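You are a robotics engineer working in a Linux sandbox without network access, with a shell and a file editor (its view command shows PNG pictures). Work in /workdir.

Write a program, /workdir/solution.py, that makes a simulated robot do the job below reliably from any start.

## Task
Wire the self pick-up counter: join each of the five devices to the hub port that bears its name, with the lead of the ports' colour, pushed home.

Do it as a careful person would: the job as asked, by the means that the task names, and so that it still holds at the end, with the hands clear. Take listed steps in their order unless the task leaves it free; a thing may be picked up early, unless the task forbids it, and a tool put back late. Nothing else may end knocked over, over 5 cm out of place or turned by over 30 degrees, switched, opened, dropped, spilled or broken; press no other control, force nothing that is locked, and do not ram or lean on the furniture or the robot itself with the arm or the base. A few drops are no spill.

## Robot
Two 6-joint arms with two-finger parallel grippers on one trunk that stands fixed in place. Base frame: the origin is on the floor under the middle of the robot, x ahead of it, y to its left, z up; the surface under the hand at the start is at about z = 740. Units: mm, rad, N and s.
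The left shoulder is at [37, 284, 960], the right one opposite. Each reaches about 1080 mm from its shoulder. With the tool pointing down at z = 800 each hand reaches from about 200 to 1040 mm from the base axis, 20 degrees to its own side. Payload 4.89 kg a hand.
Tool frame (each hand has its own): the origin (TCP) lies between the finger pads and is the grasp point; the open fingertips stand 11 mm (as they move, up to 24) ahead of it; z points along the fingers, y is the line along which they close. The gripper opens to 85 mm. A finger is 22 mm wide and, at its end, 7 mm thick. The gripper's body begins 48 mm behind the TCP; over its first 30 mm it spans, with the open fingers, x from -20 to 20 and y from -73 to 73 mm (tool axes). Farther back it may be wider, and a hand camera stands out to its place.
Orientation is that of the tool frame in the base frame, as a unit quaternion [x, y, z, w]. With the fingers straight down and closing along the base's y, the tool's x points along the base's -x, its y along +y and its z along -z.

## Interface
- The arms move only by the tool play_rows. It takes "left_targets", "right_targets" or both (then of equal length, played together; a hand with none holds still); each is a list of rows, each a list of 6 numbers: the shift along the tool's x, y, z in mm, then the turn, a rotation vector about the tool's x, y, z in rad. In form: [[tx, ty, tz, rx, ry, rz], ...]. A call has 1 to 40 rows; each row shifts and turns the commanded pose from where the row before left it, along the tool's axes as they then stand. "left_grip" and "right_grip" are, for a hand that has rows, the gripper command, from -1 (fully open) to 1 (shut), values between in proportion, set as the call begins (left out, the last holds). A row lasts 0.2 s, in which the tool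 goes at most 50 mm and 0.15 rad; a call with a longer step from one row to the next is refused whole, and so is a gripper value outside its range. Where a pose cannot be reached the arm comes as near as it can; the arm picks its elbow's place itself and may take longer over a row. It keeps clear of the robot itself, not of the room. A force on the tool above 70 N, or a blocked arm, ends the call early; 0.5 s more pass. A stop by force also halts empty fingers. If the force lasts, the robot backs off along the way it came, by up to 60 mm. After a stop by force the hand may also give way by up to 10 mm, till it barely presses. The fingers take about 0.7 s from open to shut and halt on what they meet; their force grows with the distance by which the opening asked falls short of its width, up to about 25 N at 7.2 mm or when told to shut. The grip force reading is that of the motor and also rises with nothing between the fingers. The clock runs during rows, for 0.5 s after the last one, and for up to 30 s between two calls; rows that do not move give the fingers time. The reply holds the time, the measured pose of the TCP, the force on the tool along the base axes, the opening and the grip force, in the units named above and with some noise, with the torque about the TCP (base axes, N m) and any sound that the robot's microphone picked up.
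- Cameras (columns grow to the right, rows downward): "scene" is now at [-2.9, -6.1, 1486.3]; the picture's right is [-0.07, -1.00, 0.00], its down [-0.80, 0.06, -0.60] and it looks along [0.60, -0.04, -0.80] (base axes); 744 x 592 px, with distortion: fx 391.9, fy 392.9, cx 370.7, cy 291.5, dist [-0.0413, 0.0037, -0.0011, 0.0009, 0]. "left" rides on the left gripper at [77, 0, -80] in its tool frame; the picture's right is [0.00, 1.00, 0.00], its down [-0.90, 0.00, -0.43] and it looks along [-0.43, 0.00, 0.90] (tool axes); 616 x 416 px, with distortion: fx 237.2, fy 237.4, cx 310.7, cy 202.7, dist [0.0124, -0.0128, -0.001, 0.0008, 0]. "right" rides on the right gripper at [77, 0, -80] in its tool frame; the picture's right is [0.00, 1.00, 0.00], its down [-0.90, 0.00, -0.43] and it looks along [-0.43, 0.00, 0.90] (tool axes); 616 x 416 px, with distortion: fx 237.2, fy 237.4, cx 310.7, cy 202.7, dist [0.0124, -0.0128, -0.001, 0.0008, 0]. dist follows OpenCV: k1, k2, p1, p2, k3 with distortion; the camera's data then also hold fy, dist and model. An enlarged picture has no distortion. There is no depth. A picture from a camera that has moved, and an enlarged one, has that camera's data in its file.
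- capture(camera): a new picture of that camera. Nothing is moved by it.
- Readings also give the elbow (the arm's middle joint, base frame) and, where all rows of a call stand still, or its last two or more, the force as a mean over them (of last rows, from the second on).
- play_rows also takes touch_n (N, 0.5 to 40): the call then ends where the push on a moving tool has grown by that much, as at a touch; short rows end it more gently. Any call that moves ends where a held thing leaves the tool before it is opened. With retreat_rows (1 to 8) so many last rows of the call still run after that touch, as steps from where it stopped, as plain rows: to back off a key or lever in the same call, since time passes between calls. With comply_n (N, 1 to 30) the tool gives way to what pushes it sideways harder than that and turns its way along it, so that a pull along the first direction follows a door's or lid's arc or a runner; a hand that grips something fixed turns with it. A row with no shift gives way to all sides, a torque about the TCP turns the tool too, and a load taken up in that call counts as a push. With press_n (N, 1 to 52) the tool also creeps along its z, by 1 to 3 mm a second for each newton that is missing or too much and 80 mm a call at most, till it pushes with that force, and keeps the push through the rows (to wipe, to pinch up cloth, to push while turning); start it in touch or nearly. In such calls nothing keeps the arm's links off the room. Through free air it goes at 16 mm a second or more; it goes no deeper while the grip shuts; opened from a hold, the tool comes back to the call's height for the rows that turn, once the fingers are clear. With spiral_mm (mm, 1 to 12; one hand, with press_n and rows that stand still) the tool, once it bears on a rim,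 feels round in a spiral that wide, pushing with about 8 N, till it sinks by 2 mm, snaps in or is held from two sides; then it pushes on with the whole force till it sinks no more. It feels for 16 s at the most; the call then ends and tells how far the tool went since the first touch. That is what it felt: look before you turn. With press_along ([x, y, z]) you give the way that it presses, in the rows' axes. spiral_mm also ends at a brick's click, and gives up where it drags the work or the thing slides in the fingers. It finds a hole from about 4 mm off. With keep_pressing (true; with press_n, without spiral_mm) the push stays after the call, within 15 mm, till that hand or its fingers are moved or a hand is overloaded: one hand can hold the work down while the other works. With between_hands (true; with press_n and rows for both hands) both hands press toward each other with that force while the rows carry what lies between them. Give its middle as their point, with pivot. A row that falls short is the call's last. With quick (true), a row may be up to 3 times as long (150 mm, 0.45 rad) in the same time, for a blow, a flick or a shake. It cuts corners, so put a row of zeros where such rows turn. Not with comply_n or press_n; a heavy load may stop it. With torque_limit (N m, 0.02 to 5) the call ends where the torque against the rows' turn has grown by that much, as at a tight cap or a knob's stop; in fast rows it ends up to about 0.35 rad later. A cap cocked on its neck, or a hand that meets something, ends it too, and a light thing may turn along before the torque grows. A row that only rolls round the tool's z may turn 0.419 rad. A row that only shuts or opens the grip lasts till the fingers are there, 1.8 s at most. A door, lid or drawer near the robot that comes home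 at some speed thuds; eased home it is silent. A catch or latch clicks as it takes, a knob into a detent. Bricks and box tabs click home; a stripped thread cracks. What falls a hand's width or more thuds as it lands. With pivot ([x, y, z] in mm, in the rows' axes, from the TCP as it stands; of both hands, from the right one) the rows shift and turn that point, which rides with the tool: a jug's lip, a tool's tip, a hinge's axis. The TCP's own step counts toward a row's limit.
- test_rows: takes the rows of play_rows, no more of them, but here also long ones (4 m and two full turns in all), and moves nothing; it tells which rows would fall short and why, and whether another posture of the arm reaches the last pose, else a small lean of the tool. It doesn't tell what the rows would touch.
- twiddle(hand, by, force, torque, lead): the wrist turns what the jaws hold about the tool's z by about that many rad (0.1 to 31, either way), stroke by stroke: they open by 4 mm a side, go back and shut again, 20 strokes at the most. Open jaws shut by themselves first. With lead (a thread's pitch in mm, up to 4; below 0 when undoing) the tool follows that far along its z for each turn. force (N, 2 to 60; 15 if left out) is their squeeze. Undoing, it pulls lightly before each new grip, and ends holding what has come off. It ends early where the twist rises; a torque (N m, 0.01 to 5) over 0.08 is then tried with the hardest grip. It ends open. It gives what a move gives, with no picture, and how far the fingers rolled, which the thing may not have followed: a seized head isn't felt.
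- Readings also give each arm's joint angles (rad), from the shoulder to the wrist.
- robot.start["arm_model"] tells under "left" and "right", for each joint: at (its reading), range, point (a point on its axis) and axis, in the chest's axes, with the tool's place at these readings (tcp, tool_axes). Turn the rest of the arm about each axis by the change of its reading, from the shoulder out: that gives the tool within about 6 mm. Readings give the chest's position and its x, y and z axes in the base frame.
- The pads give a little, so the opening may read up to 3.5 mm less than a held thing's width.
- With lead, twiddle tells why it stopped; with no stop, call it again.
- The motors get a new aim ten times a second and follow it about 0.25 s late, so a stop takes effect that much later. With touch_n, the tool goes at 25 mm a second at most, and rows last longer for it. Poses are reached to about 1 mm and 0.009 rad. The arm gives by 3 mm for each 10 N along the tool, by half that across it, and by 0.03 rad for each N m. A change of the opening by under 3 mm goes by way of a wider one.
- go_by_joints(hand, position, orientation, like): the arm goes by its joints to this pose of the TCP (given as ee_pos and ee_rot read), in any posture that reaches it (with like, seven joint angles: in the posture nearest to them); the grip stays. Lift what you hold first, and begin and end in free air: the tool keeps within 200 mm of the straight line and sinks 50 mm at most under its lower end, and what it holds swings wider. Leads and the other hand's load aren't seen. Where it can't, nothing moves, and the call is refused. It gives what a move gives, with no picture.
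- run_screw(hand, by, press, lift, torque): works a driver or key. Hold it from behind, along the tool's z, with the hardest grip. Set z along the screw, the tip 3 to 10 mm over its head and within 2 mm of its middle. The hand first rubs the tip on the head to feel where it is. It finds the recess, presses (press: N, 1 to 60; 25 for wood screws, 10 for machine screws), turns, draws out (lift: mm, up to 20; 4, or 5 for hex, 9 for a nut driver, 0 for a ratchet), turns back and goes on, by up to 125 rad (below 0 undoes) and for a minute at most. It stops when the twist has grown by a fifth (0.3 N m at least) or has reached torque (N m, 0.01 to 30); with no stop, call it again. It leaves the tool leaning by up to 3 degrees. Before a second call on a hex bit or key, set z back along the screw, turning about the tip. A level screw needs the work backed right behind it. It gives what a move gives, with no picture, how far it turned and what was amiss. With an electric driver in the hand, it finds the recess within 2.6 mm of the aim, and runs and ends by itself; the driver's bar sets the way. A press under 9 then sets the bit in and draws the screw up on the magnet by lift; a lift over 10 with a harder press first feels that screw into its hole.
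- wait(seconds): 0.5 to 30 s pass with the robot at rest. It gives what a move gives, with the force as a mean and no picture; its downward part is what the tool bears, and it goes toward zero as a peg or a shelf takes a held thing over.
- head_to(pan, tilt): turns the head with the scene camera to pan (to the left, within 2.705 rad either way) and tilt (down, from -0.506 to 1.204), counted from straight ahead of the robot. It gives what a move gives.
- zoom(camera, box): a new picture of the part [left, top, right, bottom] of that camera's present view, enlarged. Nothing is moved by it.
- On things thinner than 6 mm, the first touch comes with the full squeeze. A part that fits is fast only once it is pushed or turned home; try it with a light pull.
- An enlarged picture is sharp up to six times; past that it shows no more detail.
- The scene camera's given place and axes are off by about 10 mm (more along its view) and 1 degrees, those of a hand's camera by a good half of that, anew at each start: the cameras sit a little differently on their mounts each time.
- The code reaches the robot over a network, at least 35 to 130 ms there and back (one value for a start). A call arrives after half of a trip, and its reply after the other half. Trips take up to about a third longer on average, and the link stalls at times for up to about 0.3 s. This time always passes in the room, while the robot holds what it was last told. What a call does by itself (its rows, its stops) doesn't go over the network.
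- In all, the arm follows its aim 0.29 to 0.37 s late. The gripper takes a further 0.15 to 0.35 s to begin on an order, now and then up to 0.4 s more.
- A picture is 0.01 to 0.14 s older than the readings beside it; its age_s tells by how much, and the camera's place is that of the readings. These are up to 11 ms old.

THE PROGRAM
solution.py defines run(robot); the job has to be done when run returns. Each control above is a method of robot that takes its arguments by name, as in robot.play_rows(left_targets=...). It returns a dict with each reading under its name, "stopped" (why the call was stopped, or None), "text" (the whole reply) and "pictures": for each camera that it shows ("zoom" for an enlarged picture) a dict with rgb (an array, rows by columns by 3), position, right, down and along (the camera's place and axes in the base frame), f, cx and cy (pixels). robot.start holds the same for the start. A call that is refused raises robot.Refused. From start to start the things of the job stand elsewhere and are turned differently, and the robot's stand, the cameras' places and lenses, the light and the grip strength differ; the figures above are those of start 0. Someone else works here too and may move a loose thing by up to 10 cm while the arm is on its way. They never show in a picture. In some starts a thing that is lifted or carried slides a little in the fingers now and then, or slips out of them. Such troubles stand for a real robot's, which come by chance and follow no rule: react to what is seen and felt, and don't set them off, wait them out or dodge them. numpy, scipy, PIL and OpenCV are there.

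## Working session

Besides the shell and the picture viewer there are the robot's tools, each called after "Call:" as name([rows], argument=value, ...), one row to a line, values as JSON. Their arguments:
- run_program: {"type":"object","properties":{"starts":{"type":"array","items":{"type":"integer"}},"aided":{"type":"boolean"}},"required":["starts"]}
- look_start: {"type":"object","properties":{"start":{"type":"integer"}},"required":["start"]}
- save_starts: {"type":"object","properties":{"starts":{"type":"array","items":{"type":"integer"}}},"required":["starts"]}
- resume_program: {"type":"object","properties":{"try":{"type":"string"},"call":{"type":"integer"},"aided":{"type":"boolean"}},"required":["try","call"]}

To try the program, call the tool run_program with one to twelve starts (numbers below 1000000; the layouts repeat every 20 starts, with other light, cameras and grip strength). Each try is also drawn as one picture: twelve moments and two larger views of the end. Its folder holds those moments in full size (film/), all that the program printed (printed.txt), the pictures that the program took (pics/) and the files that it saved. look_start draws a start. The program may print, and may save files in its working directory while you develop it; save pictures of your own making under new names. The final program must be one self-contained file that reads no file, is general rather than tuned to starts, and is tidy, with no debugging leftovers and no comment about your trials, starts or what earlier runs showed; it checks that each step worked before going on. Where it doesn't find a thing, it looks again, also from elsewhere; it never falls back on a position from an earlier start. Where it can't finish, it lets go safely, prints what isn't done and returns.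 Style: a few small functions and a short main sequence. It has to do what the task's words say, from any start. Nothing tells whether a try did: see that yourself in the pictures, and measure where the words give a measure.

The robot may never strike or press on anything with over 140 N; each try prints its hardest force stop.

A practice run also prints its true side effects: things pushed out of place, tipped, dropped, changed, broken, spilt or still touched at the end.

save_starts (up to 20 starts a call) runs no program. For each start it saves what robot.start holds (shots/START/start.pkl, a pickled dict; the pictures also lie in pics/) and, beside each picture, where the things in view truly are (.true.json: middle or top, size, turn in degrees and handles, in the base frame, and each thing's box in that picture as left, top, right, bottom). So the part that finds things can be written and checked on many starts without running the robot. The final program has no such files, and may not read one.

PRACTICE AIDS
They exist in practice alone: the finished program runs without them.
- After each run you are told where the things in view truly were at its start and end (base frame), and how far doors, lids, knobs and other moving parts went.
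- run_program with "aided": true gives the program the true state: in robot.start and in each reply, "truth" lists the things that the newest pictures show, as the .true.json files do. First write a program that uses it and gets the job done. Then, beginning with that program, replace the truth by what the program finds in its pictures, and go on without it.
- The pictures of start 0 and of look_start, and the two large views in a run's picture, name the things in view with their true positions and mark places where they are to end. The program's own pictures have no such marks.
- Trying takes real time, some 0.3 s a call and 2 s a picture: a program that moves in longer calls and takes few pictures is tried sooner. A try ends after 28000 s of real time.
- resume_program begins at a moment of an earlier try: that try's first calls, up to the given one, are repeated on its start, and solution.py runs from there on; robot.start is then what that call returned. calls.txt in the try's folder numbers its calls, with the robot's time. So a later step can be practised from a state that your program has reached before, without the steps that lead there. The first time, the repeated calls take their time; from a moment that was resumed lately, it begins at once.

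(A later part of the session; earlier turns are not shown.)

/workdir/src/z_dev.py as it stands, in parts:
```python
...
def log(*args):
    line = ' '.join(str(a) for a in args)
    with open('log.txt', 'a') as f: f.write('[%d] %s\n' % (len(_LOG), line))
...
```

View /workdir/tmp/a.png

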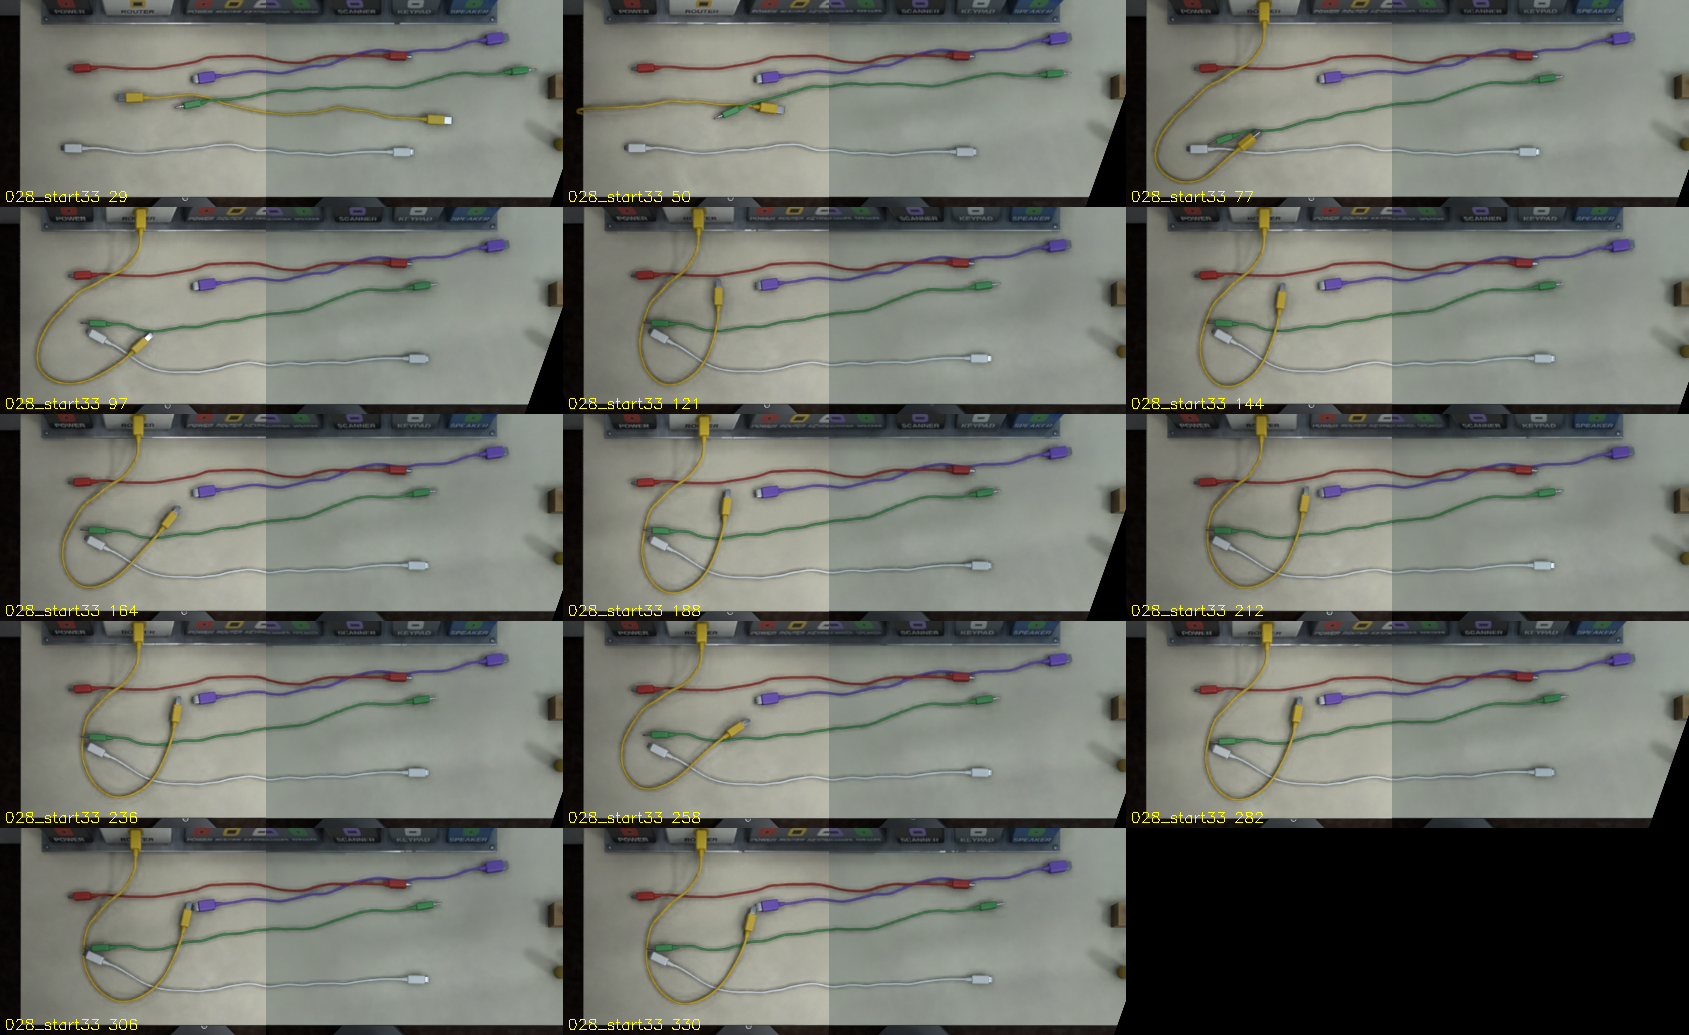

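```bash
cd /workdir && for d in runs/02[0-8]_*; do n=$(grep -c 'left the tool' $d/log.txt); s=$(grep -c 'spiral' $d/log.txt); echo -n "$(basename $d):$n/$s "; done; echo; grep -B3 -A1 'left the tool' runs/02[0-7]_*/log.txt | cut -c1-200 | head -80
```

```text
020_start3:1/0 020_start4:0/1 020_start5:1/0 021_start2:0/0 022_start0:0/0 022_start10:0/0 022_start12:0/1 022_start13:0/1 022_start7:0/0 022_start8:0/1 023_start1:0/0 023_start10:0/0 023_start11:2/0 023_start14:2/0 023_start16:0/1 023_start18:0/0 023_start2:0/0 023_start9:0/0 024_start1:1/0 024_start14:0/0 024_start15:0/2 024_start17:0/0 024_start18:3/0 024_start19:0/0 024_start6:0/1 024_start9:1/0 025_start1:0/0 025_start14:0/0 025_start15:0/1 025_start18:2/2 025_start6:0/1 025_start9:0/0 026_start18:0/0 026_start23:0/0 026_start27:0/0 026_start32:0/1 026_start38:1/0 026_start58:0/2 027_start18:0/0 027_start23:0/0 027_start32:0/1 027_start38:0/0 027_start52:0/1 027_start58:0/0 028_start22:0/0 028_start25:0/0 028_start28:0/1 028_start31:0/0 028_start33:1/1 028_start34:1/0 
runs/020_start3/log.txt-[241]   down -26 2.2  [-0.2  0.3 -0.5] [ 0. -0. -0.]
runs/020_start3/log.txt-[242]   ploughed [-1.9 -1.2 -0.1] [-0.1  0.2  0.4]
runs/020_start3/log.txt-[244]   grip 10.7 10.7
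runs/020_start3/log.txt:[246]        STOP stopped in row 7 (right hand): the held thing left the tool; the commanded pose is now the measured one
runs/020_start3/log.txt-[255] SURVEY [0, 1, 2, 3, 5, 6, 7, 8, 9] under:g w(239,102,90 d0.05)
--
runs/020_start5/log.txt-[179]   fit [ 149.9 -282.5] z6.5 ypr [-93.   1.  -2.] doubt 0.09/0.022 | err [0.4 0.1 1.1] yaw 0 tilt 90 [740.0, 750.0]
runs/020_start5/log.txt-[182]   down 0 0  [-0.6  0.   0. ] [ 0. -0. -1.]
runs/020_start5/log.txt-[184]   grip 14.2 14.2
runs/020_start5/log.txt:[185]        STOP stopped in row 9 (right hand): the held thing left the tool; the commanded pose is now the measured one
runs/020_start5/log.txt-[191] SURVEY [0, 1, 2, 3, 5, 7] under: g(230,274,90 d0.03) g(264,-247,-100 d0.07) w(128,212,80 d0.09) w(153,-309,-90 d0.11)
--
runs/023_start11/log.txt-[165]   fit [  92.9 -340.4] z5.3 ypr [-88.  -1.   6.] doubt 0.02/0.004 | err [-0.2 -0.4  0.2] yaw 0 tilt 90 [740.0, 750.0]
runs/023_start11/log.txt-[168]   down 0 0  [ 0.2  0.2 -0.2] [ 0.  0. -1.]
runs/023_start11/log.txt-[170]   grip 17.2 17.2
runs/023_start11/log.txt:[171]        STOP stopped in row 8 (right hand): the held thing left the tool; the commanded pose is now the measured one
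runs/023_start11/log.txt-[177] SURVEY [0, 1, 2, 3, 4, 8] under: p(120,89,59 d0.01) g(209,216,100 d0.03) p(95,-351,-80 d0.04) g(212,-304,-100 d0.06)
--
runs/023_start11/log.txt-[204]   fit [132.3 -61.4] z4.9 ypr [72. -1.  4.] doubt 0.01/0.003 | err [ 0.1  0.2 -0.3] yaw 0 tilt 90 [740.0, 750.0]
runs/023_start11/log.txt-[207]   down 0 0  [-0.4  0.8 -0.8] [0. 0. 1.]
runs/023_start11/log.txt-[209]   grip 16.9 16.9
runs/023_start11/log.txt:[210]        STOP stopped in row 9 (right hand): the held thing left the tool; the commanded pose is now the measured one
runs/023_start11/log.txt-[216] SURVEY [0, 1, 2, 3, 4, 7, 8] under: p(128,-51,59 d0.03) g(209,216,100 d0.04) g(212,-305,-90 d0.09) g(209,-283,80 d0.63)
--
runs/023_start14/log.txt-[240]   fit [182.4  58.9] z6.1 ypr [71. -0. -5.] doubt 0.12/0.005 | err [-0.3 -0.3  1.2] yaw 0 tilt 90 [740.0, 751.0]
runs/023_start14/log.txt-[243]   down -28 2.8 W48 [-0.2 -0.8  0.5] [-1. -1.  0.]
runs/023_start14/log.txt-[244]   ploughed [-0.8 -0.7  0.2] [ 0.5 -0.4 -0.5]
runs/023_start14/log.txt:[246]        STOP stopped in row 3 (left hand): the held thing left the tool; the commanded pose is now the measured one
runs/023_start14/log.txt-[246]   grip 0.0 0.0
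--
runs/023_start14/log.txt-[259]   fit [168.9  80.9] z7.5 ypr [74. -0. -2.] doubt 0.16/0.006 | err [-0.2 -0.6  2.6] yaw 0 tilt 90 [740.0, 751.0]
runs/023_start14/log.txt-[262]   down -32 1.3 W48 [-0.2  0.2  0.6] [-1. -0.  0.]
runs/023_start14/log.txt-[263]   ploughed [-0.6 -0.1  0.6] [0.  0.2 0. ]
runs/023_start14/log.txt:[265]        STOP stopped in row 3 (left hand): the held thing left the tool; the commanded pose is now the measured one
runs/023_start14/log.txt-[265]   grip 0.0 0.0
--
runs/024_start1/log.txt-[254]   fit [165.2  39.9] z5.1 ypr [80. -1. 87.] doubt 0.14/0.005 | err [-0.2 -0.3 -0. ] yaw 0 tilt 90 [740.0, 751.0]
runs/024_start1/log.txt-[257]   down -30 3.4 W48 [ 1.3 -0.6  0.9] [-0. -0.  0.]
runs/024_start1/log.txt-[258]   ploughed [ 1.4  0.9 -0.5] [ 0.2 -0.1 -0.7]
runs/024_start1/log.txt:[260]        STOP stopped in row 3 (left hand): the held thing left the tool; the commanded pose is now the measured one
runs/024_start1/log.txt-[260]   grip 0.0 0.0
--
runs/024_start18/log.txt-[57]   fit [158.8 121.7] z6.7 ypr [-47.  -1.  -3.] doubt 0.06/0.003 | err [ 0.4 -0.1  0.6] yaw 0 tilt 90 [740.0, 753.0]
runs/024_start18/log.txt-[60]   down -30 3.1  [0.4 0.  0.7] [-0.  0.  0.]
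runs/024_start18/log.txt-[61]   ploughed [ 0.6 -0.4  0.8] [ 1.8  0.  -0.6]
runs/024_start18/log.txt:[63]        STOP stopped in row 4 (left hand): the held thing left the tool; the commanded pose is now the measured one
runs/024_start18/log.txt-[63]   grip 0.0 0.0
--
runs/024_start18/log.txt-[76]   fit [141.5 105.5] z5.5 ypr [-37.  -1.  71.] doubt 0.04/0.003 | err [-0.  -0.5 -0.6] yaw 0 tilt 90 [740.0, 753.0]
runs/024_start18/log.txt-[79]   down -28 3.3  [-0.  -0.8 -0.7] [-0. -1. -0.]
runs/024_start18/log.txt-[80]   ploughed [-0.6 -0.6 -0.3] [ 0.1  0.1 -0.6]
runs/024_start18/log.txt:[82]        STOP stopped in row 4 (left hand): the held thing left the tool; the commanded pose is now the measured one
runs/024_start18/log.txt-[82]   grip 0.0 0.0
--
runs/024_start18/log.txt-[95]   fit [123.2  89.7] z6.4 ypr [-32.  -0.  -4.] doubt 0.03/0.004 | err [ 0.1 -0.1  0.4] yaw 0 tilt 90 [740.0, 753.0]
runs/024_start18/log.txt-[98]   down -44 3.4  [ 0.6 -0.3  0.9] [ 0.  0. -0.]
runs/024_start18/log.txt-[99]   ploughed [0.8 1.3 0.3] [0.3 0.4 0.1]
runs/024_start18/log.txt:[101]        STOP stopped in row 4 (left hand): the held thing left the tool; the commanded pose is now the measured one
runs/024_start18/log.txt-[101]   grip 0.3 0.3
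--
runs/024_start9/log.txt-[247]   fit [173.9  76. ] z5.4 ypr [76. -1. -3.] doubt 0.14/0.005 | err [-0.2  0.3  0.2] yaw 0 tilt 90 [740.0, 751.0]
runs/024_start9/log.txt-[250]   down -34 3.4 W48 [ 0.5 -0.4  0.3] [ 0. -0. -0.]
runs/024_start9/log.txt-[251]   ploughed [ 0.3 -0.7  0.5] [0.7 0.  0.4]
runs/024_start9/log.txt:[253]        STOP stopped in row 5 (left hand): the held thing left the tool; the commanded pose is now the measured one
runs/024_start9/log.txt-[253]   grip 0.0 0.0
--
runs/025_start18/log.txt-[254] SURVEY [1] under: r(47,294,90 d0.01) w(242,-256,-90 d0.03) r(83,-200,-90 d0.03) p(128,-286,-100 d0.03) w(260,265,90 d0.07) g(167,-373,-90 d0.09) g(165,136,110 d0.09) y(1
runs/025_start18/log.txt-[254] PLUG yellow [ 18. 166.] tries 0 None
runs/025_start18/log.txt-[257]        play_rows ['heard: thud']
runs/025_start18/log.txt:[257]        STOP stopped in row 14 (left hand): the held thing left the tool; the commanded pose is now the measured one
runs/025_start18/log.txt-[262] SURVEY [1] under: w(242,-256,-90 d0.01) r(83,-200,-90 d0.03) p(30,158,100 d0.04) p(128,-286,-100 d0.04) r(47,294,90 d0.05) w(260,265,90 d0.06) g(167,-375,-90 d0.07) g(16
--
runs/025_start18/log.txt-[695]        play_rows ['heard: pop']
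runs/025_start18/log.txt-[697]   before [-19.1   1.3  -0.6] 14.0
runs/025_start18/log.txt-[698]   push [-12.1   0.8  -1.1] [-3.4 -2.1 -0.4] 
runs/025_start18/log.txt:[700]        STOP stopped in row 3 (left hand): the held thing left the tool; the commanded pose is now the measured one
runs/025_start18/log.txt-[700]   spiral [-13.   -0.2  -2.9] [-1.3 -0.1  0. ] []
--
runs/026_start38/log.txt-[59]   fit [159.3 123.1] z5.9 ypr [-47.  -1.  72.] doubt 0.04/0.004 | err [-1.   0.1 -0.6] yaw 0 tilt 90 [740.0, 753.0]
runs/026_start38/log.txt-[63]   down -30 3.4 W20 [ 0.4 -1.5  1.1] [ 0.  1. -0.]
```

```bash
cd /workdir && cat t17.py; cat t13.py | head -50; ls runs/028_start33 | head; cat src/x_roll.py
```

```text
from t13 import *
# t17.py run:call ... : the inspection from above after that PLUG call, rectified on the table
ims=[]
for a in sys.argv[1:]:
    run,k=a.split(':'); C=calls(run); pose,mounts=load(f'runs/{run}/calib.pkl'); rack=Rack(pose); k=int(k)
    import re
    l=next(l for l in open(f'runs/{run}/log.txt') if l.startswith(f'[{k}] PLUG')); o,s=map(float,re.findall(r'-?\d+\.',l.split('tries')[0])[:2])
    Z=[i for i in range(k,k+8) if C[i][0]=='zoom'][:2]
    p=pic(C,Z[1],mounts)[0]; pts=plane_grid(rack.point(o,s,5),-rack.left,-rack.inward,170,130,.5)
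    im=np.clip(p.sample(pts)*140/table_colour(p,rack.point(o,s,0),120).mean(),0,255).astype(np.uint8)[...,::-1].copy()
    cv2.putText(im,a,(4,14),0,.5,(0,255,255),1); ims.append(im)
mont('tmp/a.png',ims,5,1.0)
from t3 import *
import sys
exec(source('e_plug'))
def first_runs():
    out={}
    for d in sorted(glob.glob('runs/01*_start*'))+['runs/009_start6']:
        n=int(d.split('start')[1])%20
        out.setdefault(n,d.split('/')[1])
    return dict(sorted(out.items()))
def surveys(run):
    C=calls(run); pose,mounts=load(f'runs/{run}/calib.pkl'); rack=Rack(pose)
    Z=[i for i in range(1,len(C)) if C[i][0]=='zoom' and C[i][1]['box']==[118,0,503,260]]
    return rack,[(Z[k],[pic(C,i,mounts)[0] for i in Z[k:k+2]]) for k in range(0,len(Z)-1,2)]
def mosaic(rack,pics,step=1.5):
    pts=plane_grid(rack.point(140,-45,3),-rack.left,-rack.inward,900,330,step); out=0
    s=rack.locate(pts)[1]; pics=sorted(pics,key=lambda p:-p.place[1]); ims=[]
    for p in pics:
        im=p.sample(pts); ims.append(im*140/table_colour(p,rack.point(150,rack.locate(p.place)[1],0)).mean())
    return np.clip(np.where((s>-20)[...,None],*ims),0,255).astype(np.uint8)[...,::-1].copy()
if __name__=='__main__':
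    ims=[]
    for n,run in first_runs().items():
        if len(sys.argv)>1 and str(n) not in sys.argv[1:]: continue
        rack,S=surveys(run); im=mosaic(rack,S[0][1]); cv2.putText(im,str(n),(4,22),0,.8,(0,255,255),2); ims.append(im)
        print(n,open(f'runs/{run}/log.txt').readline().split('good')[1].strip(),end='; ')
    mont('tmp/a.png',ims,3,1.0)
calib.pkl
calls.pkl
calls.txt
film
film.png
held.pkl
log.txt
pics
printed.txt
solution.py

def peek(robot, rack, label, colour='yellow'):
    r = robot.capture(camera='scene')
    T = [t for t in _truth(r) if t[0] == colour and t[3]['foot_top_z'][0] < 750]
    log('   peek', label, [(np.round(rack.locate(t[1])).tolist(), t[3]['yaw'] + 90, t[3]['tilt'], t[3]['foot_top_z']) for t in T])


def run(robot):
    robot = Spy(robot)
    arms = [Arm(robot, name) for name in HANDS]
    rack = find_rack(robot, arms)
    keep_calibration(rack, arms)
    seated, plugs, _ = survey(arms, rack, set(), 0)
    arm = arms[0]; park(arms[1])
    rough = max((p for p in plugs if p.colour == 'yellow' and p.doubt < .3), key=lambda p: p.place[1])
    plug, picture = inspect(arm, rack, set(), rough)
    grasp = plan_grasp(rack, set(), plug)
    hold = pick(arm, plug, grasp, 0, 0, 0)
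    P = lambda o, s, h, yaw: (rack.point(o, s, h), pointing_down(rack.yaw + np.radians(yaw)))
    def path(name, *stops):
        for stop in stops:
            arm.move(P(*stop), step=20)
            peek(robot, rack, '%s %s' % (name, stop))
    # the draw-out as it is
    path('draw', (190, 570, 160, 90), (190, 480, 270, 90), (100, 330, 260, 45), (50, 185, 177, 0), (50, 185, 60, 0))
    # hang, lay to the right, turn low
    arm.move(P(150, 185, 250, 0), P(150, -90, 560, 90), step=20)
    path('hangR', (150, -90, 470, 90), (150, 10, 370, 90), (150, 150, 200, 90), (150, 230, 90, 90), (100, 215, 80, 45), (50, 185, 60, 0))
    # draw from there, come back low
    path('low', (170, 300, 90, 90), (170, 530, 120, 90), (100, 400, 110, 45), (60, 260, 90, 10), (50, 185, 60, 0))
    # hang, lay to the left, to the hub
    arm.move(P(150, 185, 250, 0), P(130, 245, 560, -90), step=20)
    path('hangL', (130, 245, 470, -90), (150, 170, 370, -90), (170, 80, 200, -90), (130, 40, 90, -50), (50, 44, 60, 0))
    # hang, lay outward then in: a U with the free plug pointing at the rack
    arm.move(P(150, 100, 250, 0), P(130, 130, 560, 90), step=20)
    path('hangU', (130, 130, 470, 90), (200, 200, 370, 90), (200, 260, 220, 70), (110, 220, 110, 20), (50, 185, 60, 0))
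    put_down(arm, rack, rack.point(100, 185, 0), pointing_down(rack.yaw))
    let_go(arm, rack, plug)
```

```bash
cd /workdir && python t17.py 028_start33:931 028_start33:947 028_start33:1226 028_start33:123 028_start33:190; grep -A4 '^\[931\] PLUG' runs/028_start33/log.txt | cut -c1-200; python - <<'E'
import re,glob
W={'yellow':(15,13),'white':(14,10),'purple':(17,10)}
for d in sorted(glob.glob('runs/02*_start*')):
    out=[];col=None
    for l in open(d+'/log.txt'):
        m=re.search(r'PLUG (\w+)',l)
        if m: col=m.group(1)
        m=re.search(r'grip ([\d.]+) ([\d.]+)',l)
        if m and col in W and W[col][1]-1.5<float(m.group(2))<sum(W[col])/2: out.append(col[0]+l.split(']')[0][1:])
    if out: print(d[5:],out[:8])
E
```

```text
[931] PLUG red [ 88. 152.] tries 0 ('left', 0.0, 0, 'D')
[935]   fit [ 87.8 150.9] z7.2 ypr [-83.  -1.   3.] doubt 0.27/0.004 | err [0.1 0.2 1.1] yaw 0 tilt 90 [740.0, 752.0]
[939]   down -44 2.2 W40 [0.4 0.1 4.5] [ 0.  1. 10.]
[945] SURVEY [1] under: p(43,-283,-90 d0.02) g(86,-325,-40 d0.02) w(214,-280,-80 d0.06) y(112,-195,-40 d0.10) p(77,180,90 d0.12) w(137,129,10 d0.20) g(101,130,80 d0.35 c0.20) r(88,150,-80 d0.39 c0.25)
[947] PLUG red [ 88. 150.] tries 1 ('left', 0.0, 0, 'D')
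020_start3 ['w244']
025_start18 ['y90', 'y224', 'y293', 'y315', 'y338', 'y380', 'y402', 'y425']
026_start32 ['w379']
026_start58 ['w376', 'w401', 'w426', 'w490', 'w515']
028_start31 ['y87']
028_start33 ['y110', 'y133', 'y177', 'y201', 'y225', 'y271', 'y295', 'y319']
```

View /workdir/tmp/a.png

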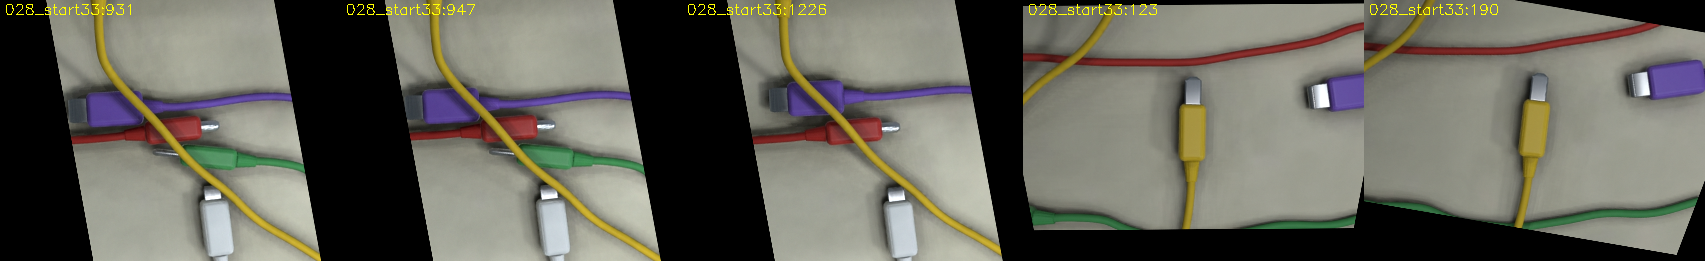

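```bash
cd /workdir && cp -r src tmp/src_028 && cat lg.py; cat ed.py; cat fin.py; head -c 900 runs/027_start52/calls.txt; ls runs/027_start52/pics | head -5; ls runs/027_start52/pics | wc -l; cat t3.py | head -30; df -h . | tail -1
```

```text
import sys,re,glob
# condensed view of a run's log: smooth attempts in one word, the others in full
full='-a' in sys.argv
for pat in [a for a in sys.argv[1:] if a!='-a']:
  for f in sorted(glob.glob(f'/workdir/runs/{pat}*/log.txt')):
    print('\n==',f.split('/')[-2],end=' '); blocks=[]; last=''; gaps=[]
    for l in open(f):
        l=l.rstrip(); n,t=l.split('] ',1); t=re.sub(r'\s+',' ',t).strip().replace('[ ','[').replace(' ]',']')
        if t.startswith('rack'): print(t[t.index('good'):],end=' '); continue
        if t.startswith('SURVEY'): last=t; continue
        if t.startswith('GAPS'): last+=' '+t; gaps.append(t); continue
        if t.startswith('before') or t.startswith('STOP') and 'it sank and bears' in t: continue
        t=t.replace("['heard: snap']",'SNAP').replace('doubt ','d').replace(' tries ',' t').replace(' slack ',' s')
        t=re.sub(r'; the commanded pose.*','',t)
        if t.startswith('PLUG'): blocks.append([n+'] '+t[5:]]); continue
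        if t.startswith(('push','spiral','raked','ploughed')): t=re.sub(r'\] \[[^\]]*\]',']',t,count=1)
        if not blocks: blocks.append(['pre'])
        blocks[-1].append(t)
    for b in blocks:
        s=' | '.join(b); words=[t.split()[0] for t in b[1:]]
        if not full and ('SNAP' in s or words[-1:]==['raked']) and set(words)<={'fit','down','grip','push','rake','raked','ploughed','pressed','slid'}:
            h=b[0].split(); print(h[0]+h[1][0]+('R' if 'rake' in words else '')+('P' if 'ploughed' in words else '')+('D' if "'D'" in b[0] else ''),end=' ')
        else: print('\n'+s)
    if '0, 1, 2, 3, 4, 5, 6, 7, 8, 9' not in last: print('\n'+last)
    print('\n',*gaps)
def sub(f,a,b):
    f='/workdir/src/'+f+'.py'; s=open(f).read(); assert s.count(a)==1,(f,a,s.count(a)); open(f,'w').write(s.replace(a,b))
def between(f,a,b,new):
    f='/workdir/src/'+f+'.py'; s=open(f).read(); i=s.index(a); j=s.index(b,i) if b else len(s); open(f,'w').write(s[:i]+new+s[j:])
from t13 import *
ims=[]
for pat in sys.argv[1:]:
  for d in sorted(glob.glob(f'runs/{pat}*')):
    run=d.split('/')[1]; rack,S=surveys(run); S=[s for s in S if rack.locate(s[1][0].place)[0]>120]
    im=mosaic(rack,S[-1][1],1.6); cv2.putText(im,run,(4,im.shape[0]-6),0,.5,(0,255,255),1); ims.append(im)
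mont('tmp/a.png',ims,3,1.0)
1 2.8 s play_rows
2 6.7 s play_rows
3 6.8 s zoom
4 12.5 s play_rows
5 12.6 s zoom
6 15.1 s play_rows
7 15.2 s zoom
8 18.7 s play_rows
9 18.8 s zoom
10 21.4 s play_rows
11 21.5 s zoom
12 24.0 s play_rows
13 24.1 s zoom
14 27.9 s play_rows
15 31.8 s play_rows
16 31.9 s zoom
17 34.5 s play_rows
18 34.6 s zoom
19 38.1 s play_rows
20 38.2 s zoom
21 40.8 s play_rows
22 40.9 s zoom
23 43.4 s play_rows
24 43.5 s zoom
25 47.9 s play_rows
26 53.2 s play_rows
27 53.3 s zoom
28 56.5 s play_rows
29 56.6 s zoom
30 61.4 s play_rows
31 61.5 s test_rows
32 65.4 s play_rows
33 65.5 s zoom
34 67.2 s play_rows
35 67.3 s zoom
36 69.1 s test_rows
37 72.7 s play_rows
38 74.2 s play_rows
39 76.1 s play_rows
40 77.6 s play_rows
41 79.2 s play_rows
42 79.3 s zoom
43 88.0 s play_rows
44 90.0 s play_rows
45 91.1 s play_rows
46 92.6 s play_rows
47 97.9 s play_rows
48 100.3 s play_rows
49 101.8 s play_rows
50 105.6 s000_left.json
000_left.png
000_right.json
000_right.png
000_scene.json
136
from dev import *
exec(source('a_head','b_arm','c_colour','d_rack')); log=print
def pic(C,i,mounts):
    h=C[i][1]['camera']; k=i-1
    while h+'_ee_pos' not in C[k][2]: k-=1
    r=C[k][2]
    return Picture(C[i][2]['pictures']['zoom'],(np.array(r[h+'_ee_pos']),Rotation.from_quat(r[h+'_ee_rot']).as_matrix()),mounts[HANDS.index(h)]),r
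def gridded(im,step,every=10,gain=2):
    im=np.clip(im*gain,0,255).astype(np.uint8)[...,::-1].copy(); h,w=im.shape[:2]; o=im.copy()
    n=int(every/step)
    for k in range(-40,40):
        c=(0,0,255) if k==0 else ((0,255,255) if k%5==0 else (0,160,0))
        cv2.line(o,(w//2+k*n,0),(w//2+k*n,h),c,1); cv2.line(o,(0,h//2+k*n),(w,h//2+k*n),c,1)
    return cv2.addWeighted(im,.6,o,.4,0)
if __name__=='__main__':
    C=calls('008_start1'); pose,mounts=load('runs/007_start1/calib.pkl'); rack=Rack(pose)
    Z=[i for i in range(1,len(C)) if C[i][0]=='zoom']
    ims=[]
    for i in Z[:2]:
        p,r=pic(C,i,mounts); tcp=np.array(r['left_ee_pos'])
        ims.append(gridded(p.sample(plane_grid(tcp+[0,0,50-23.7],np.array([1,0,0]),-UP,220,180,1/3)),1/3,gain=3))
    mont('tmp/a.png',ims,2)
    C=calls('007_start1'); ims=[]
    for i in (5,11,16,18):
        while C[i][0]!='zoom': i+=1
        p,r=pic(C,i,mounts); s={5:250,11:0,16:-300,18:-150}.get(i,0)
        ims.append(gridded(p.sample(plane_grid(rack.point(0,s,50),-rack.left,-UP,300,110,.5)),.5,gain=1.4))
    C=calls('008_start1')
    for i,s in ((Z[2],-350),(Z[5],350)):
        p,r=pic(C,i,mounts)
/dev/vda        252G  8.0G   74G  10% /
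```

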